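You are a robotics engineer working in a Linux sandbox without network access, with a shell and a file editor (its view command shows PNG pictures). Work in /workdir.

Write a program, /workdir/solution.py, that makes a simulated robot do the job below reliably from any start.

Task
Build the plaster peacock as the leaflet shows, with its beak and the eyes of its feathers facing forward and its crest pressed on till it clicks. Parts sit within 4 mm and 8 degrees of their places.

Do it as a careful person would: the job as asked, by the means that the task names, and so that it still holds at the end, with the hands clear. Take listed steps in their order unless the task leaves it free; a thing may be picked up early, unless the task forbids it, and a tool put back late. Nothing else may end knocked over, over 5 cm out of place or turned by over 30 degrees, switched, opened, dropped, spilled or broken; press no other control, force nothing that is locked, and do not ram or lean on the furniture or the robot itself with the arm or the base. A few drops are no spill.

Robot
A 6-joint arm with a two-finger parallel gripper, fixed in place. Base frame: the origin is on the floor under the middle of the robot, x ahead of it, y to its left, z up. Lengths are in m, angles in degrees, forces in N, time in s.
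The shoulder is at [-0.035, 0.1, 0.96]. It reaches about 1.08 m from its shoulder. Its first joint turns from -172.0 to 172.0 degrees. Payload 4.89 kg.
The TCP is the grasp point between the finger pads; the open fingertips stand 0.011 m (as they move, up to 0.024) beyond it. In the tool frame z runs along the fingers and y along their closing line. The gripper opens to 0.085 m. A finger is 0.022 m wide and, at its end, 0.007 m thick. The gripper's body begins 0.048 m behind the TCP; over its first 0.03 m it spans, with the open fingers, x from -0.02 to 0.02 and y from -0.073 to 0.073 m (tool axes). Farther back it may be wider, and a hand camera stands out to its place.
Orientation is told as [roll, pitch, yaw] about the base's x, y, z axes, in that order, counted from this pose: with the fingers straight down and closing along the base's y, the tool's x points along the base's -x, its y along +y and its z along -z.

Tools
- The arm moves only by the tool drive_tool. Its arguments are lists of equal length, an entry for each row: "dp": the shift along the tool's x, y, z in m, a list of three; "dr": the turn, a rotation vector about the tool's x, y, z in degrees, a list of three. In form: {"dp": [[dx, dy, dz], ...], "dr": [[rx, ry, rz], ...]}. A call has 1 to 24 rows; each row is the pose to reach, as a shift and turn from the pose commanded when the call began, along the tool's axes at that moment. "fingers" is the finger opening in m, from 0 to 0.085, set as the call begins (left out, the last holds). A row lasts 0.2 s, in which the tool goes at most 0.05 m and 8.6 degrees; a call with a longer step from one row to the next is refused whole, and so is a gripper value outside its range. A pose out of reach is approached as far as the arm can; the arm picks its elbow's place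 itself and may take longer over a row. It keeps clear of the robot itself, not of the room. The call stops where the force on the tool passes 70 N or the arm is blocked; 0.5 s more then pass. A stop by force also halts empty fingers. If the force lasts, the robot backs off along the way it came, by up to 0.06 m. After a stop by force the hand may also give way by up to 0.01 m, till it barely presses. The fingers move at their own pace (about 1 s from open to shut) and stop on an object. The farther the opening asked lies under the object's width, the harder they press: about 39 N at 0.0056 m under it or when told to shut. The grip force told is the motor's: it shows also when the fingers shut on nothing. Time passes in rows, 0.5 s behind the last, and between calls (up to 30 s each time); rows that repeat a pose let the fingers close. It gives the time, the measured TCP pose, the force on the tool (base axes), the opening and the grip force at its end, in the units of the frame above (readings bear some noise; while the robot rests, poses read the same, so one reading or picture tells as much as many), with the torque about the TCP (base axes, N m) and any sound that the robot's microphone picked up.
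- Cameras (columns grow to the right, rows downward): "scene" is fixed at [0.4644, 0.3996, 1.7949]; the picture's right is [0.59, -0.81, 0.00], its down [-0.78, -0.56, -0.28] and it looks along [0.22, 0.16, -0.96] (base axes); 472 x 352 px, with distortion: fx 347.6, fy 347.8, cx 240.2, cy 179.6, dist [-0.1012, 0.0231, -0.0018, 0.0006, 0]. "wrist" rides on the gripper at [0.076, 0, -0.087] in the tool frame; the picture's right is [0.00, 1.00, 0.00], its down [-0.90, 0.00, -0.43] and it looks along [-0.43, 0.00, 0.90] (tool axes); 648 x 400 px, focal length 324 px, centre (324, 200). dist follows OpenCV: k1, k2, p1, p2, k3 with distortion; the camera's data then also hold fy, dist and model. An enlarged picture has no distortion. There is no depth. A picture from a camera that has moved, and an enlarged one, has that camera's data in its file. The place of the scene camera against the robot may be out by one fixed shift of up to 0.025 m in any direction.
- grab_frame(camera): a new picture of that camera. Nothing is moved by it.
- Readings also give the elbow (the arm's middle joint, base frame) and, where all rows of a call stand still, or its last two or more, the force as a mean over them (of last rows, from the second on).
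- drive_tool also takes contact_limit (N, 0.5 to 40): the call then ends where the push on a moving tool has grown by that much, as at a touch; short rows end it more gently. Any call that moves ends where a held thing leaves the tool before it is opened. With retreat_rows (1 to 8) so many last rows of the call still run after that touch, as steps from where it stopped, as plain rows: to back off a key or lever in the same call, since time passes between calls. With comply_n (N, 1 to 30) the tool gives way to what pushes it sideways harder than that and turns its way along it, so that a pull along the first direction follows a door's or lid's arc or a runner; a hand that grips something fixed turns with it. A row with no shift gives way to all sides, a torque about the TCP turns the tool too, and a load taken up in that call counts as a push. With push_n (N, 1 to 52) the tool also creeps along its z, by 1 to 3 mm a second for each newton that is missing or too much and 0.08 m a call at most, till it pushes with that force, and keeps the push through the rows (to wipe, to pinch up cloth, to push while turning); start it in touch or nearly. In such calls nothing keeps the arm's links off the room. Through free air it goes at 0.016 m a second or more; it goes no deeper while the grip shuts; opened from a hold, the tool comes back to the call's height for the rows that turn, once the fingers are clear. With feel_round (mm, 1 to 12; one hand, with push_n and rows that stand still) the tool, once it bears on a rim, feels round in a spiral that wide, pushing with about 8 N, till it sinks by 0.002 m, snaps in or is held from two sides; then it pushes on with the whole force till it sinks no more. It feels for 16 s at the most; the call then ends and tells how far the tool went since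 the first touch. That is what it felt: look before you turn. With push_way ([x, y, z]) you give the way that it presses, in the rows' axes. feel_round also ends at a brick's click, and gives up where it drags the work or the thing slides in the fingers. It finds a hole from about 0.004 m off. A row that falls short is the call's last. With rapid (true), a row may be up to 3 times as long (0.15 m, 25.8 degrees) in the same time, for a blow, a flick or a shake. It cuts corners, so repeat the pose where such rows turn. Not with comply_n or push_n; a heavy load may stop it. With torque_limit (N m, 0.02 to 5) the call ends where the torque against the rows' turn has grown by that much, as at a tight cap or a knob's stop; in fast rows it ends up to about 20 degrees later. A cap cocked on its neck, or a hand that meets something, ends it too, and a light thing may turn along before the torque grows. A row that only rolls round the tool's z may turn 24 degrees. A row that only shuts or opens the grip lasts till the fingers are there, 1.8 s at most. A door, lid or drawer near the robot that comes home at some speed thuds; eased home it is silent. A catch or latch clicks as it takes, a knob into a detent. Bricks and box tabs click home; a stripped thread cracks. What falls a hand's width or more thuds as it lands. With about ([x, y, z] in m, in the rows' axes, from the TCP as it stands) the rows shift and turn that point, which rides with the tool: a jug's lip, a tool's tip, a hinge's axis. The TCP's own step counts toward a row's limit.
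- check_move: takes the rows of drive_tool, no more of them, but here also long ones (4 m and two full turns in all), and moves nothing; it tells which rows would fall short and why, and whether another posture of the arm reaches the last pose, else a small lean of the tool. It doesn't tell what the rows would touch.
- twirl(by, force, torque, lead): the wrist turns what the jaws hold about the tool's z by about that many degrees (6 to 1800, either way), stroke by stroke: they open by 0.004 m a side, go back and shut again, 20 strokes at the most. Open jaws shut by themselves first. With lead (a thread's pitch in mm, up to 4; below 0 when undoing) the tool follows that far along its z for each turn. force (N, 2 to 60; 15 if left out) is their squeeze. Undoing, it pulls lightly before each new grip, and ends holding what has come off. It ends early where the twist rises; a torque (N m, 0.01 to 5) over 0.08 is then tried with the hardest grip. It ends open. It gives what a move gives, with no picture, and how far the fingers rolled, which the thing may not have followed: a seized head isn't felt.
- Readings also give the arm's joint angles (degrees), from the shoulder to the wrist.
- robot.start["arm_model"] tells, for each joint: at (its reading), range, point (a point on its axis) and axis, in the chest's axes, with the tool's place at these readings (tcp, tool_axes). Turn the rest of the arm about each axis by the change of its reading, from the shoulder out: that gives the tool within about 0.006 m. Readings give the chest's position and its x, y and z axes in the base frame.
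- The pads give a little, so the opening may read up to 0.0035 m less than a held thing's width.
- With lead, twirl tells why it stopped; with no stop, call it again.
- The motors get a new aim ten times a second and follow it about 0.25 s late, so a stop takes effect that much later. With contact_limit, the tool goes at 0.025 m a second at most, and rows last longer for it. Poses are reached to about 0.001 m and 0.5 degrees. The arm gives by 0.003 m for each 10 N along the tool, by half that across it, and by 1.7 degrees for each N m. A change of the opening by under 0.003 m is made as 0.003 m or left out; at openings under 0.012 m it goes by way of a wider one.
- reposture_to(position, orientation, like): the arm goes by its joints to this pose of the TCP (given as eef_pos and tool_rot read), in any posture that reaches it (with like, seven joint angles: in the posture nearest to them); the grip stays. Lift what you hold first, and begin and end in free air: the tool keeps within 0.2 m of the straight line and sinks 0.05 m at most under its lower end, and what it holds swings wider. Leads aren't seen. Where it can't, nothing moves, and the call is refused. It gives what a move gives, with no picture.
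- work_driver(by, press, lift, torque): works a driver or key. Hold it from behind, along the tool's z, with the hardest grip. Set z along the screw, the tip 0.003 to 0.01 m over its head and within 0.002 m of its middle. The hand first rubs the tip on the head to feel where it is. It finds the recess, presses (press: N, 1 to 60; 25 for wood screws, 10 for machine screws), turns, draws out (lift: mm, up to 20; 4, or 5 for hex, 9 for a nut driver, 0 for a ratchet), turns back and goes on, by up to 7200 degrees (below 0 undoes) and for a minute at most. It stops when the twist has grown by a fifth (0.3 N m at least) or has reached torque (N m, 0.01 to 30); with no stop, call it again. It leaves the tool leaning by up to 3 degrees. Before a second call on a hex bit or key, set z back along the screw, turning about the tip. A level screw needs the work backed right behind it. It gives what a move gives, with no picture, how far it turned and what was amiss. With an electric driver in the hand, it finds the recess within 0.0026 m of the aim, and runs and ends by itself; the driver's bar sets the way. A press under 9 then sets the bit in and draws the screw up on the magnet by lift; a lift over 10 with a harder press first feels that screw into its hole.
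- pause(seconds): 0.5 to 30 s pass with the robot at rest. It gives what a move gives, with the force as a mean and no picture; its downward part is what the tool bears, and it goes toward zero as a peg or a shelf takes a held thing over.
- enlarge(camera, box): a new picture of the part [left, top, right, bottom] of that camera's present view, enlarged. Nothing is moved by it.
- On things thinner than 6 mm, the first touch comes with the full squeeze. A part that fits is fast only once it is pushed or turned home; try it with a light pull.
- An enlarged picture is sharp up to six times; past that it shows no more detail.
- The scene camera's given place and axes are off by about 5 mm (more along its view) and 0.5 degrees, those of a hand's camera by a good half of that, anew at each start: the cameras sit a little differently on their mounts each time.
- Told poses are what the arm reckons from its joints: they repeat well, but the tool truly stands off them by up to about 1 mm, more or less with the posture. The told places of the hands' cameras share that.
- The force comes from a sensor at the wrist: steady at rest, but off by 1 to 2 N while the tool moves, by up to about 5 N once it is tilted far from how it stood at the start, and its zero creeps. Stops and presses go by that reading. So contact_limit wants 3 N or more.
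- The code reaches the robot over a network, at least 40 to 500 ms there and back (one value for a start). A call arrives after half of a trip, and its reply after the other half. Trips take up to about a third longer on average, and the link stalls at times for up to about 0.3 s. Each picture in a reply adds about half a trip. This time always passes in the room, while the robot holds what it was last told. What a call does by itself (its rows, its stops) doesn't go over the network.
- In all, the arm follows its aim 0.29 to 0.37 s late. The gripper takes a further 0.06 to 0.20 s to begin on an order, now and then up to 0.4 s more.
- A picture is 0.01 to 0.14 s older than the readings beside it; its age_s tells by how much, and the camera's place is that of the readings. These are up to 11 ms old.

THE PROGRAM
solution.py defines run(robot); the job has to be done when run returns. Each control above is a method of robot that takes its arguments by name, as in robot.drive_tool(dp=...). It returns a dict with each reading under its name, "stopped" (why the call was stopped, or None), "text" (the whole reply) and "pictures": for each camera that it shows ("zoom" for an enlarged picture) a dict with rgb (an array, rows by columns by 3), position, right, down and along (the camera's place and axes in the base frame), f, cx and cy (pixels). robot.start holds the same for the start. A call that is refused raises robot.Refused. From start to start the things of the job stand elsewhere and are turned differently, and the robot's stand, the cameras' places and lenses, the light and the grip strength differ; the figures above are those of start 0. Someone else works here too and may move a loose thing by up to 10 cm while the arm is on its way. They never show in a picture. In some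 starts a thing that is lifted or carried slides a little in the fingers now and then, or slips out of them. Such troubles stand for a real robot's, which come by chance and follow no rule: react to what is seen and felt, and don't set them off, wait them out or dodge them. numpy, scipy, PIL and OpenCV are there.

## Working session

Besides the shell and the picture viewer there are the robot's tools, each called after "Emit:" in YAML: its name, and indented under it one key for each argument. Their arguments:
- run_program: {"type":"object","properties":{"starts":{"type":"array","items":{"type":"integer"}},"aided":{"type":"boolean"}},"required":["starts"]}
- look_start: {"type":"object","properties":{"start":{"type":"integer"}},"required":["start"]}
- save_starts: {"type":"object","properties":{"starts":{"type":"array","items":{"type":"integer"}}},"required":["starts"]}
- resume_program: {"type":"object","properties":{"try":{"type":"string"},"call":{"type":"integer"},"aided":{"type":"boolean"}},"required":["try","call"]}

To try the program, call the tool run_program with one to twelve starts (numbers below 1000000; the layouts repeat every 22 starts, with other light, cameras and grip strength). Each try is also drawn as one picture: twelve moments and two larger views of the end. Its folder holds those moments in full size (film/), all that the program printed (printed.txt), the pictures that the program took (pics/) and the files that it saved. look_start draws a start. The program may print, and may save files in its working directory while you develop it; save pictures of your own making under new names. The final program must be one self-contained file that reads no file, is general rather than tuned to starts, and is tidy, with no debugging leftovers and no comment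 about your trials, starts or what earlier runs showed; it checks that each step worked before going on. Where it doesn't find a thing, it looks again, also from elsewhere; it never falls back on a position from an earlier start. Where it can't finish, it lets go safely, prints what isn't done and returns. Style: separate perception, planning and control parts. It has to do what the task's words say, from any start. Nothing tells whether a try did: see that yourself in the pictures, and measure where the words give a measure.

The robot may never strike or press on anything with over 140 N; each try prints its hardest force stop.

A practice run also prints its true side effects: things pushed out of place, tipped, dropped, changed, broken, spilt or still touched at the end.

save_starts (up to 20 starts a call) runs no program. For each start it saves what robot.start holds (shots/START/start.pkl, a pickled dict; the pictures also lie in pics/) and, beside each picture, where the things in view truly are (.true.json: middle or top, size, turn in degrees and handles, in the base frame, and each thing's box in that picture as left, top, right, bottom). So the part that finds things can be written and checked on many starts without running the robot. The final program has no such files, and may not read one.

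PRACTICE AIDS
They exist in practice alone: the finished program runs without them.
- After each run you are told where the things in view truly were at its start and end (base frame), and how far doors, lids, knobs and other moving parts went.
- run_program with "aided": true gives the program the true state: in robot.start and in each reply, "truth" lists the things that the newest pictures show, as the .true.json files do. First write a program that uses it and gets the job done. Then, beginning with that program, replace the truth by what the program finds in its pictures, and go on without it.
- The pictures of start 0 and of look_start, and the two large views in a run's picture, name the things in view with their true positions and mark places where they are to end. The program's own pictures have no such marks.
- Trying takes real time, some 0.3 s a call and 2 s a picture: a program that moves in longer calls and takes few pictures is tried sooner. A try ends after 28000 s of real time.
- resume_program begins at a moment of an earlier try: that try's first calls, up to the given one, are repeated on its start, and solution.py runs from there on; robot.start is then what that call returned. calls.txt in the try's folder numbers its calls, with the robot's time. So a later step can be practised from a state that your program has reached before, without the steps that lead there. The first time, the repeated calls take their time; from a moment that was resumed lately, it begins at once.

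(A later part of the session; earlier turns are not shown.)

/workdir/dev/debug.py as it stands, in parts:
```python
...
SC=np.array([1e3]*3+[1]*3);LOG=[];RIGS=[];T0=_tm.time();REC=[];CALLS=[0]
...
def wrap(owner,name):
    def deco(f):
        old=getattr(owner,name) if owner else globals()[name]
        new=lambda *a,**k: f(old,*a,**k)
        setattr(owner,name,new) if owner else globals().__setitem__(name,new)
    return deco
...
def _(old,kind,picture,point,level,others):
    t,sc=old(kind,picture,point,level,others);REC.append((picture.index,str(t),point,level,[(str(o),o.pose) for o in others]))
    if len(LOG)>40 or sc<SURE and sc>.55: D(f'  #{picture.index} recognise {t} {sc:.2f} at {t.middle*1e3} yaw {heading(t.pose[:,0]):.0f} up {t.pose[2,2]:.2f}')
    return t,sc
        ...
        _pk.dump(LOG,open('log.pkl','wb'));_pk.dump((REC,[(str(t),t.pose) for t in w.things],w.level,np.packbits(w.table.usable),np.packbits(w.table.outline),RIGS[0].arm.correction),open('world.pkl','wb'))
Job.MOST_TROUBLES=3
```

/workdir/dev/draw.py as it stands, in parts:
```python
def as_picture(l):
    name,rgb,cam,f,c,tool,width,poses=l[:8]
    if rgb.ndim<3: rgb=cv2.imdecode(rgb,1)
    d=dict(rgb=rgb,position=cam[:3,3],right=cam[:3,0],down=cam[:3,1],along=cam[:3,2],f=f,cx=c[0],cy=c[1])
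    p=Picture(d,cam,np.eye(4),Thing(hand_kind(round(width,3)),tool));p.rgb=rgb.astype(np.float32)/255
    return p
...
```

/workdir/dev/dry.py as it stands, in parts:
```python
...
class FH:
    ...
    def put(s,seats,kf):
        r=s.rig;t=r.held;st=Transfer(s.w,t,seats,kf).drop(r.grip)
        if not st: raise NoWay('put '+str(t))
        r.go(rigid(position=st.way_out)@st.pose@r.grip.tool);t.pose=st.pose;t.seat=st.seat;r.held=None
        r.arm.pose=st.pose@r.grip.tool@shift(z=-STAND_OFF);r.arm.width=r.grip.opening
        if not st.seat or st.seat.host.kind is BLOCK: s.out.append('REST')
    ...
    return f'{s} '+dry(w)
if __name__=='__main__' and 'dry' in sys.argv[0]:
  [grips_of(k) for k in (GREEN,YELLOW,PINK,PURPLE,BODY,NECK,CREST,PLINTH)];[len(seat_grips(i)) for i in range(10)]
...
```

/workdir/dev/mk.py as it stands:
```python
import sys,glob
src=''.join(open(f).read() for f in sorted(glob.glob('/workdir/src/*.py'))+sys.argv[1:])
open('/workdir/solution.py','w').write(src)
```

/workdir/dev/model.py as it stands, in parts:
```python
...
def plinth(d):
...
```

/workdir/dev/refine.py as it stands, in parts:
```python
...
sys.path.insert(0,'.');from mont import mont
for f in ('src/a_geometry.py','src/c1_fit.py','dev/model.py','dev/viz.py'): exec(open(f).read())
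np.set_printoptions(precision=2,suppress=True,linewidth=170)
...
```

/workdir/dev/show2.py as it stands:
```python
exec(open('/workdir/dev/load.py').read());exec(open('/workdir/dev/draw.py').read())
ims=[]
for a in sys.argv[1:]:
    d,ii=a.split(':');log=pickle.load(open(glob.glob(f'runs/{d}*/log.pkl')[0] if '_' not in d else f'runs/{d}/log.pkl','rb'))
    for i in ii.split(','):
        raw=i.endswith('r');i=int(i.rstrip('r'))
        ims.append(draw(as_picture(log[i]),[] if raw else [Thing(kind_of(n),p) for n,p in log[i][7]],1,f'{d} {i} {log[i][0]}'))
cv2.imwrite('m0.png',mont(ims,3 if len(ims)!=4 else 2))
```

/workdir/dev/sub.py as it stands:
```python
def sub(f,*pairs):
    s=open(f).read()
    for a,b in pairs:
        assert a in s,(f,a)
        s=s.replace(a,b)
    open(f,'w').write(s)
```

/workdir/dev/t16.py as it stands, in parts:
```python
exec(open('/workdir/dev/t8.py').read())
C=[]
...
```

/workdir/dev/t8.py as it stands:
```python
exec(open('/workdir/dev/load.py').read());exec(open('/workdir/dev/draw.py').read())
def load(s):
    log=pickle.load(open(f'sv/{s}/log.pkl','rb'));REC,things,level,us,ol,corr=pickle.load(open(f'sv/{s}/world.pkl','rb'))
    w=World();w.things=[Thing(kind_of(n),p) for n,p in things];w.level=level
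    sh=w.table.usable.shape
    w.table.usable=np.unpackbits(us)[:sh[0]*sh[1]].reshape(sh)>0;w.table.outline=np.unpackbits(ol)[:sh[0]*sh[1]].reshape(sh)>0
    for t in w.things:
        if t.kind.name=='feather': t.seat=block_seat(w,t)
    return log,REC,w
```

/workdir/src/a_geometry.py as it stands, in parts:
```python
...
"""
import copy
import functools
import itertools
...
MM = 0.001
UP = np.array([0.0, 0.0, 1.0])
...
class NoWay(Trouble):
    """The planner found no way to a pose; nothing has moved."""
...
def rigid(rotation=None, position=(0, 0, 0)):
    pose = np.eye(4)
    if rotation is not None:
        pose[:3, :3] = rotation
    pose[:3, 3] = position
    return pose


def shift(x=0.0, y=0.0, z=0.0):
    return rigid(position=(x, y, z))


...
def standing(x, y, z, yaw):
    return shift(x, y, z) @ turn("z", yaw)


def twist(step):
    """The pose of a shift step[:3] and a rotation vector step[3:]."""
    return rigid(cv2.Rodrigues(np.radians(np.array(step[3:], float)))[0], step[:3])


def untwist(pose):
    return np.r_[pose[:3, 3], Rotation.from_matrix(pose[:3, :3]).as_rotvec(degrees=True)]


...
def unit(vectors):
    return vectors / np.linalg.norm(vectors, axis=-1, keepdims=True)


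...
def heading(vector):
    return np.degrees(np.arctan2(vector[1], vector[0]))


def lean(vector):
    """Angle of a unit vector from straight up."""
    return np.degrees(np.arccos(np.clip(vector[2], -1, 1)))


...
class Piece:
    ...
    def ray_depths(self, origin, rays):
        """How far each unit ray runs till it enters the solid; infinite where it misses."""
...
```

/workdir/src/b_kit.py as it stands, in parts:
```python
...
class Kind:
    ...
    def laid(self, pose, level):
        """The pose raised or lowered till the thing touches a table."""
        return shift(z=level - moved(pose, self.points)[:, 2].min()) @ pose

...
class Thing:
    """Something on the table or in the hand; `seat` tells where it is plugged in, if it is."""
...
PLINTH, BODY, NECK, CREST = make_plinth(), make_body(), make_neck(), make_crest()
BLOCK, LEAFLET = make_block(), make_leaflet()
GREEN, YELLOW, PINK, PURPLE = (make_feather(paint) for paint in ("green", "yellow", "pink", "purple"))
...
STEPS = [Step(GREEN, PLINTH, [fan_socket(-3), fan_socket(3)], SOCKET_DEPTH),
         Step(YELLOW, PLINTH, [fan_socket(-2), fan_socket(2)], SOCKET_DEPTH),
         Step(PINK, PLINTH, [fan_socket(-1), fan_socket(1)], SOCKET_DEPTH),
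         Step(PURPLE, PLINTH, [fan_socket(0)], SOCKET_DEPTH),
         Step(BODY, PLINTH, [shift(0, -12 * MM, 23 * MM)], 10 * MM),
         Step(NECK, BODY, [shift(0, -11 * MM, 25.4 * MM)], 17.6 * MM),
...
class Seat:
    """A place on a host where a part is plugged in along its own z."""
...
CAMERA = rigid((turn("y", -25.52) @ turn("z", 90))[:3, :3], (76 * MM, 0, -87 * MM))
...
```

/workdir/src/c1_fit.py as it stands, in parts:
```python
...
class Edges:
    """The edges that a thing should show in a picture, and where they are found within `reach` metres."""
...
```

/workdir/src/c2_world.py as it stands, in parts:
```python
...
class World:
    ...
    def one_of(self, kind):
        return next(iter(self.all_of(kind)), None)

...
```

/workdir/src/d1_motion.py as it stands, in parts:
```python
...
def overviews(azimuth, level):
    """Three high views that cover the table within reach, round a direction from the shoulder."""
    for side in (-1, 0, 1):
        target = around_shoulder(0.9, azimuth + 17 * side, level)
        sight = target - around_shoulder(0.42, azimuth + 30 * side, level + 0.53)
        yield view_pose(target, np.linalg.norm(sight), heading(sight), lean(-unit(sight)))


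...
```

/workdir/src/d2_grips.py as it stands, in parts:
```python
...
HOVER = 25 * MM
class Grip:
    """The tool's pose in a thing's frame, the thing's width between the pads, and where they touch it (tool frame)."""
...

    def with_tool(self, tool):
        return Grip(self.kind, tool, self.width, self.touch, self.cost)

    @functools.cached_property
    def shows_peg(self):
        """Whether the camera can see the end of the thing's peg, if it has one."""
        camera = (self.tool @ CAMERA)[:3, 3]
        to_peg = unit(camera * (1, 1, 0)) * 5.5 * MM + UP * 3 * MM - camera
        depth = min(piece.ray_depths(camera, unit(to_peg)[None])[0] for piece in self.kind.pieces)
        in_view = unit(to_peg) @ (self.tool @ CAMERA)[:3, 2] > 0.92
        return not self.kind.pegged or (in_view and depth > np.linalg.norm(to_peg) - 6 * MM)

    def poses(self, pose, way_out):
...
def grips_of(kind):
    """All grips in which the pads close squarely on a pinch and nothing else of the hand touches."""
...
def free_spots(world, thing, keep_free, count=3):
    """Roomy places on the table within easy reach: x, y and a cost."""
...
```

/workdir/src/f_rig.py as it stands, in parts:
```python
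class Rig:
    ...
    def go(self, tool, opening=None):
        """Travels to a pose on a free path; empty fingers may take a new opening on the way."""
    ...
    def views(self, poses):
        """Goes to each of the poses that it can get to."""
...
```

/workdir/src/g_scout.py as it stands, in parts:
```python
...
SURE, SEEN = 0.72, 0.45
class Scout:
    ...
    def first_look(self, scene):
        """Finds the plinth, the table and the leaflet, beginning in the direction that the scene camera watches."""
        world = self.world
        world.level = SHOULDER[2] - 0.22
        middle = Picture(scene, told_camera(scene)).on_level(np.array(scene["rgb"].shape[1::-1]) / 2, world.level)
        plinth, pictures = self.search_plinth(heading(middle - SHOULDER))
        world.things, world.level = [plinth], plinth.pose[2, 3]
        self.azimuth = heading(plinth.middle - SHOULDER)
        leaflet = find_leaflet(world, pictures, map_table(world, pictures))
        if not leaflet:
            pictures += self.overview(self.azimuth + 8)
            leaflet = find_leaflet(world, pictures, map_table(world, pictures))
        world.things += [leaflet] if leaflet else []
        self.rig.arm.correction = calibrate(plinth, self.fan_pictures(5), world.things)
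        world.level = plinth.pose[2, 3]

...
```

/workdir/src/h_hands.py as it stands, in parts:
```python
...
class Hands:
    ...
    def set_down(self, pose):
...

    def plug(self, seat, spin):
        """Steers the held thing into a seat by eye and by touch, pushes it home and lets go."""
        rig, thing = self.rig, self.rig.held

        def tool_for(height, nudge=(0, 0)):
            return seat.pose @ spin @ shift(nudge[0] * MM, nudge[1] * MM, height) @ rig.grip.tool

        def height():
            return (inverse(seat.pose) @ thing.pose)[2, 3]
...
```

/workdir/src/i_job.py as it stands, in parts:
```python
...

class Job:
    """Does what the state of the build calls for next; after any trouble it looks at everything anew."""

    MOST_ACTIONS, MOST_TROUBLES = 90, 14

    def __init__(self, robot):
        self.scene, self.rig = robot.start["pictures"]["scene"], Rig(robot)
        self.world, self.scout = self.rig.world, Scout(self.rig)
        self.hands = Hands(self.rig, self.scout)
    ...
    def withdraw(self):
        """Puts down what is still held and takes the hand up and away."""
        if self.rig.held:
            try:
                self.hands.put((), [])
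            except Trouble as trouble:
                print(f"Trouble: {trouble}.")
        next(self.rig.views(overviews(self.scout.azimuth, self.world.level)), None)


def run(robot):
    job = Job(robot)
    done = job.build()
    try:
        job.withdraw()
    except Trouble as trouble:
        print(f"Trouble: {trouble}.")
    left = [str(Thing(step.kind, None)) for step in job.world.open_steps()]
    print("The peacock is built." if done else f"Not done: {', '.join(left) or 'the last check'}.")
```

```bash
cd /workdir; cat runs/018_start0/debug.txt | cut -c1-200; echo; cat runs/018_start3/debug.txt | cut -c1-200; cat dev/draw.py dev/load.py; tail -30 runs/018_start0/calls.txt
```

```text
   0 c0 STOCK
  16 c6     #[0, 1, 2] on_table leaflet 0.56/370 [-0.8 -4.3  0.3 -0.1 -0.2  1.2]
  77 c34   missing [] blocks 2 corr [ 1.2 -1.3 -4.5 -0.1  0.2 -0. ]
  87 c34 SLIDE [ 580.9  662.3  740.    -0.    -0.  -146.6] [550.9 632.3 740.    0.    0.  -36.6]
 105 c40     #[21] on_table plinth 0.91/207 [-0.   0.3 -0.  -0.   0.1 -0. ]
 112 c44   close_on plinth cost 0.00 tool [ 0.  41.8 80.  -0.   0.   0. ] w 22.1/22.4 sq 19
 137 c53     #[24, 25] on_table plinth 0.83/368 [-0.8 -0.7  0.2 -0.1 -0.  -1.7]
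 138 c53 TAKE green feather 2 [361.5 737.6 809.8]
 147 c57     #[26] on_table block 1.00/80 [ 1.6  0.9  0.  -0.  -0.  -0.5]
 148 c58     #[27] fit_seated green feather 0.99/69 [ 1.  -0.3  0.2  0.1 -0.7  0.4]
 155 c62   close_on green feather cost 0.12 tool [  0.   -0.3  94.   -0.  -20.   -0. ] w 7.9/8.7 sq 29
 161 c64     #[28] fit_held green feather 0.86/63 [-1.8 -1.   0.8 -0.5  1.2  0.1]
 161 c64 PUT green feather 2
 162 c64 TROUBLE there is no way to put the green feather down
 162 c64 STOCK
 182 c69     #[29, 30] on_table plinth 0.82/319 [-0.1  0.1  0.3 -0.1  0.1  0.1]
 215 c81   #40 recognise purple feather 0.88 at [742.9 360.7 809.9] yaw -47 up 1.00
 217 c82   #41 recognise neck 0.88 at [915.5 383.7 784.1] yaw -161 up 1.00
 224 c84     #[31, 39, 42] on_table block 0.99/294 [ 0.4 -0.1  0.2  0.1 -0.1 -0.1]
 224 c84     #[31, 39, 42] on_table block 0.93/261 [-0.9 -0.6  0.1  0.   0.2  0.4]
 225 c84   missing [] blocks 2 corr [ 1.2 -1.3 -4.5 -0.1  0.2 -0. ]
 225 c84 PUT green feather 2
 226 c84 TROUBLE there is no way to put the green feather down
 226 c84 STOCK
 243 c88     #[43, 44] on_table plinth 0.81/317 [ 0.5 -0.1  0.2 -0.1 -0.1  0. ]
 253 c91   #46 recognise pink feather 0.92 at [661.6 448.2 809.9] yaw -47 up 1.00
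 255 c92   #47 recognise pink feather 0.97 at [286.4 830.2 810. ] yaw -50 up 1.00
 257 c93   #48 recognise yellow feather 0.97 at [702.4 404.2 810. ] yaw -47 up 1.00
 259 c94   #49 recognise yellow feather 0.96 at [401.1 690.6 810. ] yaw -51 up 1.00
 261 c95   #50 recognise green feather 0.96 at [324.7 783.7 809.8] yaw -50 up 1.00
 264 c96   #51 recognise body 0.90 at [485.1 511.  762.2] yaw -153 up 1.00
 267 c97   #52 recognise crest 0.94 at [750.9 621.8 749.3] yaw -180 up 1.00
 274 c100   #54 recognise purple feather 0.90 at [743.  361.3 809.9] yaw -47 up 1.00
 276 c101   #55 recognise neck 0.89 at [915.5 384.5 784.1] yaw -160 up 1.00
 282 c103     #[45, 53, 56] on_table block 0.98/294 [-0.4 -0.8  0.2  0.1  0.   0. ]
 282 c103     #[45, 53, 56] on_table block 0.92/260 [ 0.2 -1.   0.2  0.   0.  -0.1]
 282 c103   missing [] blocks 2 corr [ 1.2 -1.3 -4.5 -0.1  0.2 -0. ]
 282 c103 PUT green feather 2
 283 c103 TROUBLE there is no way to put the green feather down
 283 c103 STOCK
 301 c107     #[57, 58] on_table plinth 0.82/317 [ 0.   0.1  0.4 -0.  -0.2 -0. ]
 310 c110   #60 recognise pink feather 0.93 at [660.9 449.1 809.9] yaw -47 up 1.00
 312 c111   #61 recognise pink feather 0.95 at [285.3 830.9 810. ] yaw -50 up 1.00
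 315 c112   #62 recognise yellow feather 0.97 at [701.7 405.3 810. ] yaw -47 up 1.00
 316 c113   #63 recognise yellow feather 0.94 at [400.3 691.4 810.1] yaw -52 up 1.00
 318 c114   #64 recognise green feather 0.96 at [323.7 784.5 809.9] yaw -51 up 1.00
 321 c115   #65 recognise body 0.88 at [484.5 511.9 762.1] yaw -153 up 1.00
 323 c116   #66 recognise crest 0.94 at [749.9 622.9 749.4] yaw 0 up 1.00
 331 c119   #68 recognise purple feather 0.90 at [742.5 361.  809.9] yaw -47 up 1.00
 333 c120   #69 recognise neck 0.86 at [914.7 384.  784.2] yaw -160 up 1.00
 339 c122     #[59, 67, 70] on_table block 0.98/284 [-0.2 -0.1  0.1  0.1 -0.1 -0.1]
 339 c122     #[59, 67, 70] on_table block 0.95/250 [-0.5  0.1  0.1  0.   0.1  0.1]
 339 c122   missing [] blocks 2 corr [ 1.2 -1.3 -4.5 -0.1  0.2 -0. ]
 339 c122 PUT green feather 2
 340 c122 TROUBLE there is no way to put the green feather down
 340 c122 PUT green feather 0
 341 c122 TROUBLE there is no way to put the green feather down
 341 c122 END

   0 c0 STOCK
  16 c6     #[0, 1, 2] on_table leaflet 0.63/387 [ 5.9 -1.8  0.4 -0.1  0.   0.8]
  80 c35   missing [] blocks 2 corr [-2.4 -3.4 -4.5 -0.2  0.2  0.3]
  91 c35 TAKE green feather 2 [354.4 843.1 810. ]
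 109 c39     #[22] on_table block 0.98/98 [-0.1 -1.  -0.   0.   0.  -0.1]
 110 c40     #[23] fit_seated green feather 0.88/80 [-0.1 -0.1 -0.1  0.1  0.6 -0.1]
 117 c44   close_on green feather cost 0.03 tool [   0.    -0.3   94.    15.7    0.  -179.3] w 8.1/8.7 sq 21
 124 c46     #[24] fit_held green feather 0.85/99 [ 0.  -0.1  1.   0.1 -0.4 -0.6]
 124 c46 PUT green feather 2
 140 c51     #[26] fit_held green feather 0.88/98 [ 2.2 -0.  -3.   0.  -2.9  0.1]
 140 c51     #[25] on_table plinth 0.92/196 [-1.1  0.6  0.1 -0.   0.1  0.1]
 143 c52     nose 4 False off [ 0.9  0.2 31.4  0.4 -0.1  0.3] F [ 1.8 -2.2  2.7] sq 20
 145 c53     #[27] fit_held green feather 0.90/98 [ 0.   0.  -0.3 -0.   0.1  0.1]
 145 c53     #[27] on_table plinth 1.00/93 [ 0.4  0.2 -0.  -0.1 -0.  -0.2]
 147 c54     nose 4 False off [-0.4  0.1 26.8 -0.1 -0.1  0. ] F [ 1.4 -2.2  2.6] sq 20
 158 c56     nose 5 True off [-0.2 -0.   0.8 -0.2  0.1 -0. ] F [ 2.6 -2.4  3.6] sq 20
 162 c57     nose push_home 8 touched; short by [ 0.1 -0.  -3.6 -0.2 -0.2  0.2] F [ 1.6 -4.9  0.1]
 168 c60     #[28] fit_seated green feather 0.93/72 [-0.2 -0.   0.1 -0.3  3.2 -0.1]
 168 c60 TAKE green feather 1 [297.4 863.  810.3]
 178 c65     #[29] on_table block 1.00/94 [-0.5 -0.3 -0.  -0.   0.  -0.3]
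 180 c66     #[31] fit_seated green feather 1.00/76 [-0.4  0.3  2.   0.2  0.2  0.4]
 187 c70   close_on green feather cost 0.12 tool [  0.   -0.3  94.   31.3  -0.  177.3] w 8.1/8.7 sq 20
 193 c72     #[32] fit_held green feather 0.85/67 [ 5.1 -0.6 -1.3 -0.2 -3.4 -0.1]
 193 c72 PUT green feather 1
 194 c72 TROUBLE there is no way to put the green feather down
 194 c72 STOCK
 214 c77     #[33, 34] on_table plinth 0.85/342 [ 0.6 -0.6 -0.1 -0.  -0.   0.4]
 229 c81     #[35, 36] on_table plinth 0.95/297 [-0.4 -0.4 -0.1 -0.2  0.1 -0.2]
 229 c81     #[35, 36] fit_seated green feather 1.00/410 [-0.5  0.2  0.9  0.1  3.1 -0.4]
 229 c81     #[35, 36] fit_seated green feather 1.00/208 [ 0.3 -0.4  0.9 -0.1 -3.  -0.9]
 242 c86   #40 recognise yellow feather 0.98 at [747.8 470.5 810.4] yaw -37 up 1.00
 244 c87   #41 recognise yellow feather 0.97 at [409.9 820.3 810.4] yaw -20 up 1.00
 248 c88   #42 recognise body 0.35 at [607.3 367.1 761.7] yaw 67 up 1.00
 253 c89   #43 recognise body 0.95 at [431.8 430.7 762.8] yaw -113 up 1.00
 256 c90   #44 recognise neck 0.89 at [569.2 373.8 784.5] yaw -84 up 1.00
 259 c91   #45 recognise crest 0.90 at [538.2 425.1 749.9] yaw 0 up 1.00
 266 c94   #47 recognise purple feather 0.89 at [795.6 434.2 810.3] yaw -38 up 1.00
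 272 c96     #[37, 46, 48] on_table block 0.98/282 [0.2 0.6 0.3 0.  0.1 0.2]
 272 c96     #[37, 46, 48] on_table block 0.99/226 [ 0.1 -0.7  0.  -0.   0.1 -0.1]
 273 c96   missing [] blocks 2 corr [-2.4 -3.4 -4.5 -0.2  0.2  0.3]
 273 c96 PUT green feather 1
 274 c96 TROUBLE there is no way to put the green feather down
 274 c96 STOCK
 291 c100     #[49, 50] on_table plinth 0.82/337 [0.4 0.3 0.4 0.1 0.  0.2]
 305 c104     #[51, 52] on_table plinth 0.96/293 [-0.4  0.2 -0.1 -0.2  0.2 -0.1]
 305 c104     #[51, 52] fit_seated green feather 1.00/412 [-0.5  0.1  1.   0.1  3.1 -0.6]
 305 c104     #[51, 52] fit_seated green feather 0.99/211 [ 0.5 -0.1  1.1 -0.  -3.1 -1. ]
 316 c107   #54 recognise pink feather 0.96 at [241.5 884.1 810.5] yaw -20 up 1.00
 318 c108   #55 recognise pink feather 0.95 at [701.6 507.2 810.4] yaw -38 up 1.00
 320 c109   #56 recognise yellow feather 0.98 at [748.7 470.7 810.4] yaw -37 up 1.00
 322 c110   #57 recognise yellow feather 0.97 at [410.3 820.8 810.4] yaw -20 up 1.00
 326 c111   #58 recognise body 0.38 at [607.9 366.7 761.7] yaw 68 up 1.00
 331 c112   #59 recognise body 0.97 at [432.2 430.9 762.8] yaw -113 up 1.00
 334 c113   #60 recognise neck 0.89 at [569.7 373.9 784.5] yaw -84 up 1.00
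 335 c114   #61 recognise crest 0.89 at [538.6 425.3 750.1] yaw -180 up 1.00
 342 c117   #63 recognise purple feather 0.89 at [796.5 434.7 810.3] yaw -37 up 1.00
 349 c119     #[53, 62, 64] on_table block 0.93/283 [ 0.5  0.7  0.2  0.   0.1 -0.1]
 349 c119     #[53, 62, 64] on_table block 0.98/225 [ 0.   0.8  0.1 -0.   0.1  0. ]
 349 c119   missing [] blocks 2 corr [-2.4 -3.4 -4.5 -0.2  0.2  0.3]
 349 c119 PUT green feather 1
 350 c119 TROUBLE there is no way to put the green feather down
 350 c119 STOCK
 367 c123     #[65, 66] on_table plinth 0.77/342 [ 0.2 -0.  -0.1 -0.   0.1  0. ]
 379 c127     #[67, 68] on_table plinth 0.90/297 [-0.5 -0.6 -0.2 -0.2  0.2 -0.1]
 380 c127     #[67, 68] fit_seated green feather 1.00/411 [-0.3  0.3  0.8  0.1  3.1 -0.4]
 380 c127     #[67, 68] fit_seated green feather 0.99/208 [ 0.2 -0.5  0.8 -0.1 -3.  -0.9]
 387 c130   #70 recognise pink feather 0.96 at [240.9 883.6 810.5] yaw -20 up 1.00
 388 c131   #71 recognise pink feather 0.95 at [700.8 507.1 810.4] yaw -37 up 1.00
 390 c132   #72 recognise yellow feather 0.98 at [747.8 470.6 810.5] yaw -37 up 1.00
 391 c133   #73 recognise yellow feather 0.97 at [409.6 820.3 810.4] yaw -20 up 1.00
 395 c134   #74 recognise body 0.37 at [607.3 367.1 761.8] yaw 67 up 1.00
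 398 c135   #75 recognise body 0.97 at [431.9 430.7 762.6] yaw -113 up 1.00
 401 c136   #76 recognise neck 0.90 at [569.2 373.8 784.5] yaw -84 up 1.00
 403 c137   #77 recognise crest 0.87 at [538.1 425.1 750. ] yaw 0 up 1.00
 408 c140   #79 recognise purple feather 0.88 at [796.3 434.9 810.3] yaw -37 up 1.00
 412 c142     #[69, 78, 80] on_table block 0.89/282 [-0.7 -0.4  0.2  0.   0.  -0.1]
 412 c142     #[69, 78, 80] on_table block 0.99/227 [-0.1 -0.4  0.  -0.   0.1  0. ]
 413 c142   missing [] blocks 2 corr [-2.4 -3.4 -4.5 -0.2  0.2  0.3]
 413 c142 PUT green feather 1
 414 c142 TROUBLE there is no way to put the green feather down
 414 c142 PUT green feather 0
 415 c142 TROUBLE there is no way to put the green feather down
 415 c142 END
def as_picture(l):
    name,rgb,cam,f,c,tool,width,poses=l[:8]
    if rgb.ndim<3: rgb=cv2.imdecode(rgb,1)
    d=dict(rgb=rgb,position=cam[:3,3],right=cam[:3,0],down=cam[:3,1],along=cam[:3,2],f=f,cx=c[0],cy=c[1])
    p=Picture(d,cam,np.eye(4),Thing(hand_kind(round(width,3)),tool));p.rgb=rgb.astype(np.float32)/255
    return p
def kind_of(n):
    n=n.split()[0];return dict(plinth=PLINTH,body=BODY,neck=NECK,crest=CREST,block=BLOCK,leaflet=LEAFLET,green=GREEN,yellow=YELLOW,pink=PINK,purple=PURPLE)[n]
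def draw(p,things,scale=1,title=''):
    im=cv2.resize((p.rgb[:,:,::-1]*255).astype(np.uint8),None,fx=scale,fy=scale,interpolation=cv2.INTER_CUBIC)
    for t in things:
        if (moved(inverse(p.camera),t.middle)[2]<.03): continue
        e=Edges(t,p,things,MM)
        for (x,y),s in zip(e.pixels*scale,e.seen): cv2.circle(im,(int(x),int(y)),1,(0,255,0) if s else (0,0,255),-1)
    cv2.putText(im,title,(4,16),0,.55,(0,0,255),2)
    return im
import glob,pickle,sys,time,os
for _f in sorted(glob.glob('/workdir/src/*.py')): exec(compile(open(_f).read(),_f,'exec'))
np.set_printoptions(precision=2,suppress=True,linewidth=170)
sys.path.insert(0,'/workdir');from mont import mont
SC=np.array([1e3]*3+[1]*3)
93 164.2 s enlarge
94 164.8 s enlarge
95 165.3 s enlarge
96 165.9 s enlarge
97 167.4 s enlarge
98 170.4 s drive_tool
99 170.5 s enlarge
100 170.6 s enlarge
101 171.1 s enlarge
102 174.4 s drive_tool
103 174.4 s enlarge
104 181.0 s drive_tool
105 181.1 s enlarge
106 184.5 s drive_tool
107 184.6 s enlarge
108 189.1 s drive_tool
109 189.2 s enlarge
110 189.3 s enlarge
111 189.9 s enlarge
112 190.4 s enlarge
113 190.9 s enlarge
114 191.3 s enlarge
115 191.8 s enlarge
116 193.1 s enlarge
117 196.2 s drive_tool
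118 196.3 s enlarge
119 196.4 s enlarge
120 197.0 s enlarge
121 200.3 s drive_tool
122 200.4 s enlarge
```

View /workdir/runs/018_start0/film.png

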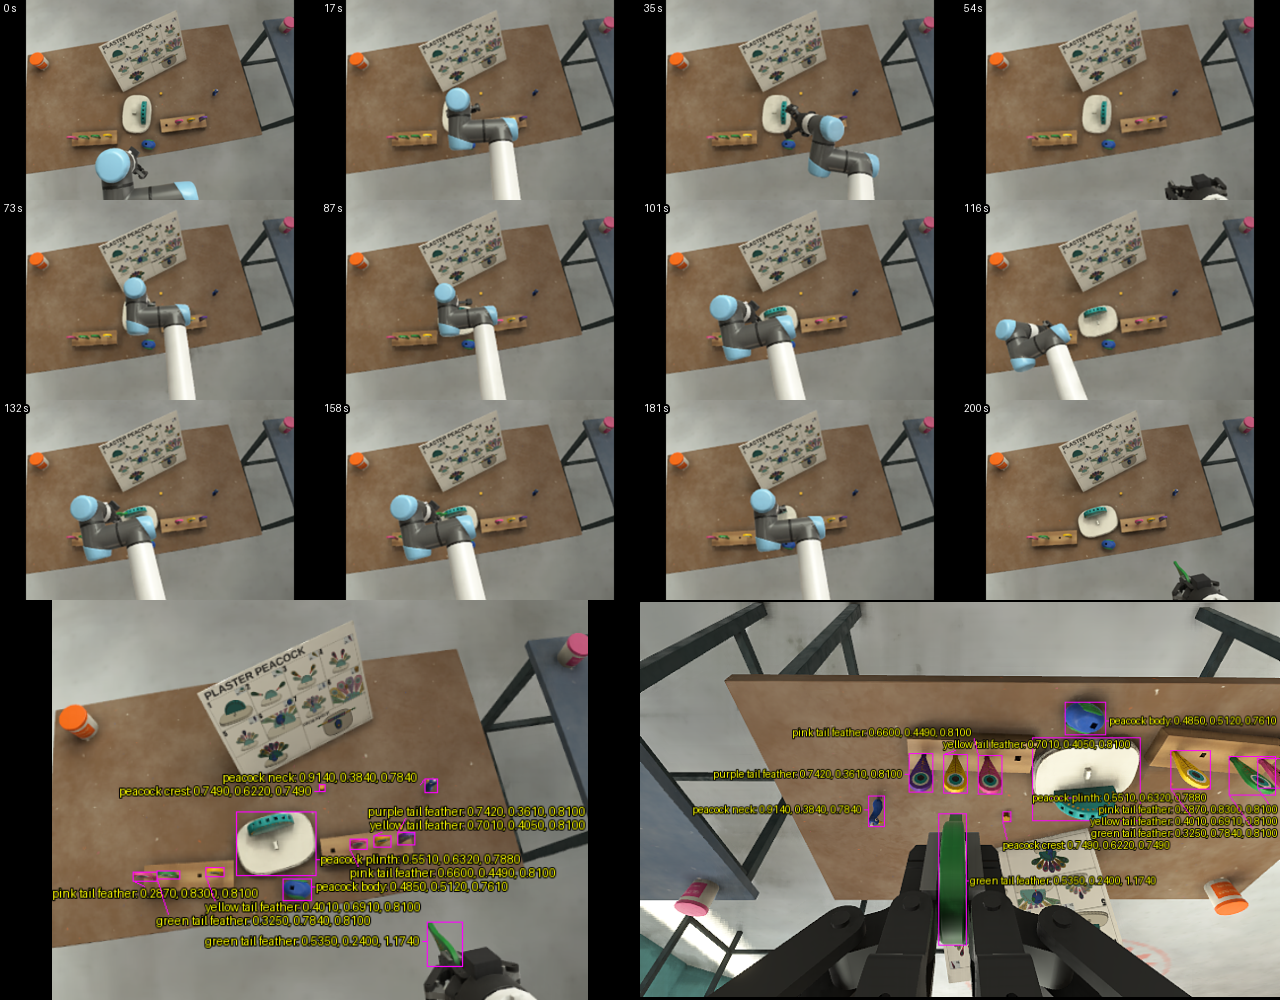

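```bash
cd /workdir; python dev/show2.py 018_start3:24,26,27,32
```

```text
(no output)
```

View /workdir/m0.png

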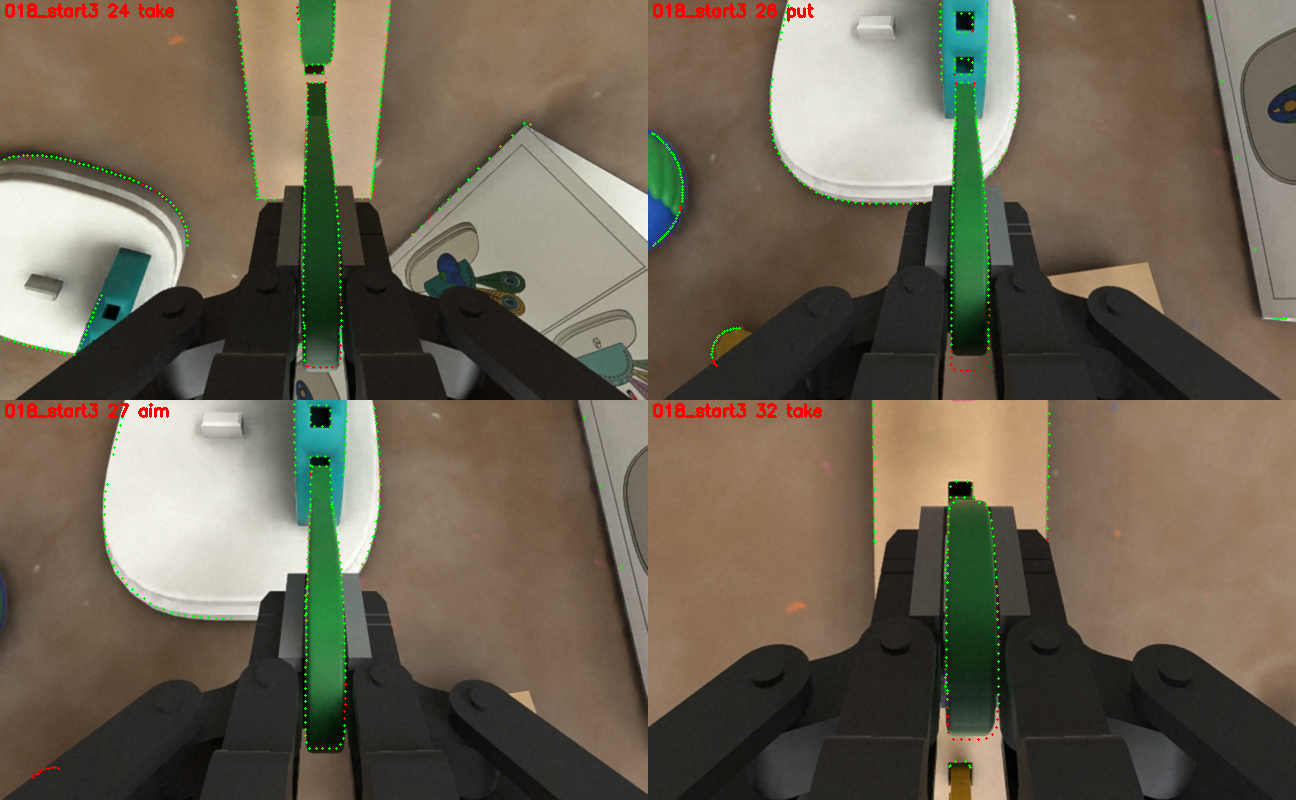

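```bash
cd /workdir; cat > dev/t17.py <<'E'
exec(open('/workdir/dev/t8.py').read())
from multiprocessing import Pool
def cal(plinth,pictures,others,mode):
    spread = np.array([20 * MM, 20 * MM, 10 * MM, 0.05, 0.05, 5, 3 * MM, 3 * MM, 4 * MM, 0.4, 0.4, 0.4])
    start, step = plinth.pose, np.zeros(16);P=['teal','gold','dark','white']
    for reach in np.array([2, 1, 1]) * MM:
        edges = [Edges(plinth, picture, others, reach) for picture in pictures];f0=[e.found.copy() for e in edges]
        idx=[np.array([P.index(p) for p in e.paints],int) for e in edges]
        def residuals(x):
            pose, correction = start @ twist((x[:12] * spread)[:6]), twist((x[:12] * spread)[6:])
            for e,f,i in zip(edges,f0,idx): e.found=f+e.normals*(x[12:][i]*mode*MM*e.scale)[:,None]
            return np.concatenate([3 * x] + [e.residuals(pose, e.picture.told @ correction, max(reach, 2 * MM)) for e in edges])
        step = least_squares(residuals, step, max_nfev=15).x
        plinth.pose, correction = start @ twist((step[:12] * spread)[:6]), twist((step[:12] * spread)[6:])
        for picture in pictures: picture.camera = picture.told @ correction
    return np.r_[untwist(correction)*SC,plinth.pose[2,3]*1e3-740,step[12:]*mode]
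def one(s):
    out=[]
    for mode in (0,1):
        log,REC,w=load(s);corr=pickle.load(open(f'sv/{s}/world.pkl','rb'))[5]
        pics=[as_picture(l) for l in log if l[0] in('fan_pictures','<listcomp>')]
        ls=[l for l in log if l[0] in('fan_pictures','<listcomp>') and l[3]>500][:5];pics=[as_picture(l) for l in ls]
        for p in pics: p.camera=p.told@corr
        out.append(cal(w.one_of(PLINTH),pics,w.things,mode))
    return out
if __name__=='__main__':
  with Pool(2) as P: R=np.array(P.map(one,range(22)))
  for m in (0,1): print(R[:,m].mean(0),R[:,m].std(0))
  print((R[:,1]-R[:,0]).std(0)); print(R[:,:,2].T)
E
python dev/t17.py
```

```text
[0.   0.   0.   0.   0.   0.   0.19 0.   0.   0.   0.  ] [0.   0.   0.   0.   0.   0.   0.51 0.   0.   0.   0.  ]
[0.   0.   0.   0.   0.   0.   0.19 0.   0.   0.   0.  ] [0.   0.   0.   0.   0.   0.   0.51 0.   0.   0.   0.  ]
[0. 0. 0. 0. 0. 0. 0. 0. 0. 0. 0.]
[[0. 0. 0. 0. 0. 0. 0. 0. 0. 0. 0. 0. 0. 0. 0. 0. 0. 0. 0. 0. 0. 0.]
 [0. 0. 0. 0. 0. 0. 0. 0. 0. 0. 0. 0. 0. 0. 0. 0. 0. 0. 0. 0. 0. 0.]]
```

```bash
cd /workdir; python - <<'E'
exec(open('/workdir/dev/t8.py').read())
log,REC,w=load(3)
print([(l[0],int(l[3]),len(l)) for l in log[:12]])
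E
```

```text
[('overview', 323, 9), ('overview', 323, 9), ('overview', 323, 9), ('calibrate', 553, 9), ('calibrate', 765, 9), ('calibrate', 927, 9), ('calibrate', 667, 9), ('calibrate', 715, 9), ('survey', 323, 9), ('pick_out', 1302, 9), ('pick_out', 1135, 9), ('pick_out', 1106, 9)]
```

```bash
cd /workdir; sed -i "s/ls=\[l for l in log if l\[0\] in('fan_pictures','<listcomp>') and l\[3\]>500\]\[:5\]/ls=[l for l in log if l[0]=='calibrate'][:5]/" dev/t17.py; python dev/t17.py
```

```text
[ 0.24 -0.37 -2.31 -0.09  0.04 -0.02  0.19  0.    0.    0.    0.  ] [1.94 2.12 3.17 0.16 0.26 0.13 0.51 0.   0.   0.   0.  ]
[ 0.24 -0.34 -2.08 -0.08  0.04 -0.01  0.22  0.08 -0.01  0.03  0.  ] [1.95 2.12 3.1  0.16 0.26 0.13 0.51 0.08 0.07 0.05 0.03]
[0.03 0.03 0.22 0.01 0.01 0.02 0.04 0.08 0.07 0.05 0.03]
[[-4.18 -0.96 -4.54 -4.68 -2.1  -0.96  2.95 -5.42 -9.02 -1.93 -4.22 -2.16  0.25 -1.97  6.31 -0.68 -7.47 -3.67 -0.41 -2.27 -1.34 -2.39]
 [-3.55 -0.68 -4.74 -4.57 -1.78 -0.7   2.82 -5.37 -8.92 -1.71 -3.92 -1.77  0.53 -1.62  6.16 -0.28 -6.85 -3.34 -0.46 -2.02 -0.93 -2.09]]
```

```bash
cd /workdir; python - <<'E'
exec(open('dev/sub.py').read())
sub('src/d2_grips.py',
('''    def with_tool(self, tool):
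        return Grip(self.kind, tool, self.width, self.touch, self.cost)
''','''    def with_tool(self, tool):
        """The same grip after the thing has moved in it."""
        grip = Grip(self.kind, tool, self.width, self.touch, self.cost)
        grip.shows_peg = self.shows_peg
        return grip
'''),
('''"""Whether the camera can see the end of the thing's peg, if it has one."""''','''"""Whether the camera has a good view of the thing's peg, if it has one."""'''),
('''        to_peg = unit(camera * (1, 1, 0)) * 5.5 * MM + UP * 3 * MM - camera
        depth = min(piece.ray_depths(camera, unit(to_peg)[None])[0] for piece in self.kind.pieces)
        in_view = unit(to_peg) @ (self.tool @ CAMERA)[:3, 2] > 0.92
        return not self.kind.pegged or (in_view and depth > np.linalg.norm(to_peg) - 6 * MM)
''','''        to_peg = unit(camera * (1, 1, 0)) * 3.5 * MM + UP * 2 * MM - camera
        depth = min(piece.ray_depths(camera, unit(to_peg)[None])[0] for piece in self.kind.pieces)
        in_view = unit(to_peg) @ (self.tool @ CAMERA)[:3, 2] > 0.92
        return not self.kind.pegged or (in_view and depth > np.linalg.norm(to_peg) - 12 * MM)
'''))
E
python - <<'E'
exec(open('/workdir/dev/t8.py').read())
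for k in (GREEN,NECK):
    print(k.name,[(round(g.cost,2),int(round(heading(((g.tool@CAMERA)[:3,3])[[0,1]]))),int(lean(unit((g.tool@CAMERA)[:3,3]))),g.shows_peg) for g in grips_of(k) if g.cost<.7][:70])
E
```

```text
feather [(0.0, -180, 22, np.True_), (0.0, 0, 22, np.True_), (0.03, -180, 28, np.True_), (0.03, -180, 17, np.True_), (0.03, 0, 28, np.True_), (0.03, 0, 17, np.True_), (0.1, -180, 21, np.True_), (0.1, 0, 21, np.True_), (0.12, -180, 34, np.True_), (0.12, -180, 11, np.False_), (0.12, 0, 34, np.True_), (0.12, 0, 11, np.False_), (0.13, -180, 27, np.True_), (0.13, -180, 15, np.True_), (0.13, 0, 27, np.True_), (0.13, 0, 15, np.True_), (0.22, -180, 33, np.True_), (0.22, -179, 9, np.False_), (0.22, 0, 33, np.True_), (0.22, -1, 9, np.False_), (0.27, -180, 39, np.True_), (0.27, -179, 6, np.False_), (0.27, 0, 39, np.True_), (0.27, -1, 6, np.False_), (0.37, -180, 39, np.True_), (0.37, -179, 4, np.False_), (0.37, 0, 39, np.True_), (0.37, -1, 4, np.False_), (0.47, -180, 45, np.True_), (0.47, -172, 0, np.False_), (0.47, 0, 45, np.True_), (0.47, -8, 0, np.False_), (0.57, -180, 45, np.True_), (0.57, -4, 1, np.False_), (0.57, 0, 45, np.True_), (0.57, -176, 1, np.False_)]
neck [(0.0, 90, 24, np.True_), (0.0, -90, 25, np.True_), (0.03, 90, 30, np.True_), (0.03, 90, 18, np.False_), (0.03, -90, 31, np.True_), (0.03, -90, 18, np.False_), (0.1, 90, 23, np.True_), (0.1, -90, 23, np.True_), (0.12, 90, 37, np.True_), (0.12, 90, 11, np.False_), (0.12, -90, 37, np.True_), (0.12, -90, 12, np.False_), (0.13, 90, 29, np.True_), (0.13, 90, 16, np.False_), (0.13, -90, 30, np.True_), (0.13, -90, 17, np.False_), (0.22, 90, 36, np.True_), (0.22, 90, 10, np.False_), (0.22, -90, 36, np.True_), (0.22, -90, 10, np.False_), (0.27, 90, 43, np.True_), (0.27, 90, 5, np.False_), (0.27, -90, 44, np.True_),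 (0.27, -90, 6, np.False_), (0.37, 90, 43, np.True_), (0.37, 90, 4, np.False_), (0.37, -90, 43, np.True_), (0.37, -90, 4, np.False_), (0.47, 90, 50, np.True_), (0.47, -90, 0, np.False_), (0.47, -90, 51, np.True_), (0.47, -90, 0, np.False_), (0.57, 90, 49, np.True_), (0.57, -90, 2, np.False_), (0.57, -90, 50, np.True_), (0.57, 90, 1, np.False_)]
```

```bash
cd /workdir; python - <<'E'
exec(open('dev/sub.py').read())
sub('src/h_hands.py',
('''    def plug(self, seat, spin):''','''    def lay_down(self):
        """Lowers the held thing onto a free part of the table, however it hangs, and lets go."""
        rig, thing = self.rig, self.rig.held
        for (x, y, _), yaw in itertools.product(free_spots(self.world, thing, []), (0, 45, -45, 90, -90, 180)):
            pose = thing.kind.laid(standing(x, y, 0, yaw) @ rigid(position=-thing.middle) @ thing.pose, self.world.level)
            if any(True for _ in rig.views([shift(z=HOVER) @ pose @ rig.grip.tool])):
                return self.set_down(pose)
        raise NoWay(f"there is no room to lay the {thing} down")

    def plug(self, seat, spin):'''))
sub('src/i_job.py',
('''        if self.rig.held:
            try:
                self.hands.put((), [])
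            except Trouble as trouble:
                print(f"Trouble: {trouble}.")
        next(self.rig.views(overviews(self.scout.azimuth, self.world.level)), None)
''','''        for way in (lambda: self.hands.put((), []), self.hands.lay_down, self.hands.lay_down):
            with reported():
                if self.rig.held:
                    way()
        with reported():
            next(self.rig.views(overviews(self.scout.azimuth, self.world.level)), None)
'''),
('''    try:
        job.withdraw()
    except Trouble as trouble:
        print(f"Trouble: {trouble}.")
''','''    job.withdraw()
'''),
('''class Job:''','''@contextlib.contextmanager
def reported():
    try:
        yield
    except Trouble as trouble:
        print(f"Trouble: {trouble}.")


class Job:'''))
sub('src/a_geometry.py',('import copy\n','import contextlib\nimport copy\n'))
sub('dev/debug.py',("Job.MOST_TROUBLES=3\n",'''Job.MOST_TROUBLES=2
STATES={};PLACES=[p for st in STEPS for p in st.places]
@wrap(Job,'advance')
def _(old,s,step):
    w=s.world
    if not s.rig.held:
        ix=lambda p:next((i for i,q in enumerate(PLACES) if q is p),p)
        STATES[CALLS[0]]=([(str(t),t.pose,t.seat and (w.things.index(t.seat.host) if t.seat.host in w.things else -1,ix(t.seat.place),t.seat.depth)) for t in w.things],w.level,np.packbits(w.table.usable),np.packbits(w.table.outline),s.rig.arm.correction,s.rig.arm.mount,s.scout.azimuth,s.site_ready)
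        _pk.dump(STATES,open('states.pkl','wb'))
    old(s,step)
'''),
("if len(LOG)>40 or sc<SURE and sc>.55:","if sc<.8 and sc>.55 or t.pose[2,2]<.9 and sc>.55:"))
E
cat > dev/res.py <<'E'
# python dev/res.py RUN CALL [extra files]: builds a solution that goes on from the saved state
import sys,pickle,zlib,base64,os
S=pickle.load(open(f'/workdir/runs/{sys.argv[1]}/states.pkl','rb'))
if len(sys.argv)<3: print(list(S));sys.exit()
c=int(sys.argv[2]);b=base64.b64encode(zlib.compress(pickle.dumps(S[c]))).decode()
open('/tmp/res.py','w').write(f'''
import zlib,base64
_S=_pk.loads(zlib.decompress(base64.b64decode("{b}")));CALLS[0]={c}
_K=dict(plinth=PLINTH,body=BODY,neck=NECK,crest=CREST,block=BLOCK,leaflet=LEAFLET,green=GREEN,yellow=YELLOW,pink=PINK,purple=PURPLE)
@wrap(Job,'__init__')
def _(old,s,robot):
    class R:
        start=dict(robot.start);Refused=robot.Refused
        def __getattr__(_,n): return getattr(robot,n)
    R.start['pictures']=dict(scene=None,wrist=dict(right=[1,0,0],down=[0,1,0],along=[0,0,1],position=[0,0,0]))
    old(s,R());w=s.world
    things,w.level,us,ol,s.rig.arm.correction,s.rig.arm.mount,s.scout.azimuth,s.site_ready=_S
    w.things=[Thing(_K[n.split()[0]],p) for n,p,_ in things]
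    for t,(_,_,q) in zip(w.things,things):
        if q: t.seat=Seat(w.things[q[0]],PLACES[q[1]] if isinstance(q[1],int) else q[1],q[2])
    sh=w.table.usable.shape;w.table.usable,w.table.outline=(np.unpackbits(a)[:sh[0]*sh[1]].reshape(sh)>0 for a in (us,ol))
_first=[1]
@wrap(Job,'take_stock')
def _(old,s):
    if not(_first and _first.pop()): old(s)
''')
os.system('python /workdir/dev/mk.py /workdir/dev/debug.py /tmp/res.py '+' '.join(sys.argv[3:]))
E
python dev/mk.py dev/debug.py; time python dev/dry.py
```

```text
0 16s SLIDE-36 gr0.4 gr0.0 REST gr0.3 ye0.0 ye0.2 pi0.0 pi0.0 pu0.0 bo0.1 ne1.2 cr0.2 views 8
1 21s SLIDE-15 gr0.1 gr0.0 REST gr0.3 ye0.0 ye0.1 pi0.0 pi0.2 pu0.1 bo0.1 ne0.0 cr0.1 views 8
2 21s SLIDE-35 gr0.4 gr0.2 REST gr0.0 REST gr0.2 ye0.0 ye0.1 pi0.0 pi0.4 pu0.0 bo0.1 ne0.0 cr0.1 views 8
3 18s gr0.0 gr0.2 ye0.0 ye0.0 pi0.0 pi0.1 pu0.0 bo0.1 ne0.0 cr0.1 views 7
4 19s SLIDE4 gr0.0 gr0.0 REST gr0.5 ye0.0 ye0.1 pi0.0 pi0.2 pu0.0 bo0.1 ne0.0 cr0.3 views 9
5 28s SLIDE173 gr0.0 gr0.3 ye0.0 ye0.1 pi0.0 pi0.0 pu0.0 bo1.3 REST bo0.1 ne0.0 cr0.1 views 7
6 16s gr0.0 gr0.0 ye0.0 ye0.0 pi0.0 pi0.2 pu0.0 bo0.1 ne0.1 cr0.1 views 7
7 64s bo0.0 REST cr0.1 REST SLIDE-45 gr0.3 gr0.0 REST gr0.4 ye0.0 ye0.1 pi0.0 pi0.4 pu0.0 bo0.1 ne0.8 REST ne0.0 cr0.1 views 8
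8 46s SLIDE-44 gr0.0 gr0.3 ye0.0 ye0.0 pi0.0 pi0.0 pu0.0 bo0.1 ne3.5 REST ne1.9 REST ne0.0 cr0.1 views 8
9 31s SLIDE161 gr0.0 gr0.0 REST gr0.4 ye0.0 ye0.0 pi0.0 pi0.0 pu0.1 bo1.3 REST bo0.1 ne0.0 cr0.1 views 6
10 22s SLIDE163 gr0.1 gr0.0 REST gr0.3 ye0.0 ye0.1 pi0.0 pi0.0 pu0.0 bo0.1 ne0.0 cr0.1 views 7
11 17s SLIDE102 gr0.0 gr0.4 ye0.0 ye0.0 pi0.0 pi0.0 pu0.0 bo1.1 ne0.0 cr0.1 views 9
12 22s SLIDE-28 bo0.3 REST gr0.4 gr0.0 REST gr0.3 ye0.0 ye0.2 pi0.0 pi0.1 pu0.0 bo0.1 ne0.0 cr0.1 views 8
13 18s SLIDE-7 gr0.0 gr0.0 REST gr0.3 ye0.0 ye0.1 pi0.0 pi0.1 pu0.0 bo0.0 REST bo0.1 ne0.0 cr0.3 views 9
14 30s SLIDE-43 gr0.1 gr0.0 ye0.0 ye0.1 REST ye0.0 pi0.2 pi2.0 REST pi0.0 pu0.4 bo0.0 REST bo0.1 ne0.0 cr0.2 views 7
15 20s SLIDE101 gr0.0 gr0.0 REST gr0.3 ye0.0 ye0.1 pi0.0 pi0.0 pu0.0 bo1.1 ne0.0 cr0.1 views 9
16 22s SLIDE105 gr0.0 gr0.0 REST gr0.3 ye0.0 ye0.1 pi0.0 pi0.0 pu0.0 bo0.1 ne0.0 cr0.6 views 9
17 18s SLIDE-17 gr0.0 gr0.0 REST gr0.5 ye0.0 ye0.1 pi0.0 pi0.2 pu0.0 bo0.1 ne0.0 cr0.1 views 9
18 54s bo0.0 REST SLIDE166 gr0.0 gr0.0 REST gr0.3 ye0.0 ye0.1 REST ye0.1 pi0.0 pi0.0 pu0.2 bo0.1 ne1.3 REST ne0.0 cr0.1 views 6
19 20s SLIDE-57 gr0.0 gr0.1 ye0.0 ye0.1 pi0.0 pi0.0 pu0.0 bo0.1 ne0.0 cr0.2 views 7
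20 24s SLIDE-28 bo0.1 REST gr0.1 gr0.0 REST gr0.3 ye0.0 ye0.2 pi0.0 pi0.1 pu0.0 bo0.1 ne0.0 cr0.1 views 8
21 20s SLIDE-179 gr0.0 gr0.0 REST gr0.3 ye0.0 ye0.1 pi0.0 pi0.2 pu0.0 bo0.1 ne0.0 cr0.1 views 9
real	5m4.112s
user	9m37.013s
sys	0m1.715s
```

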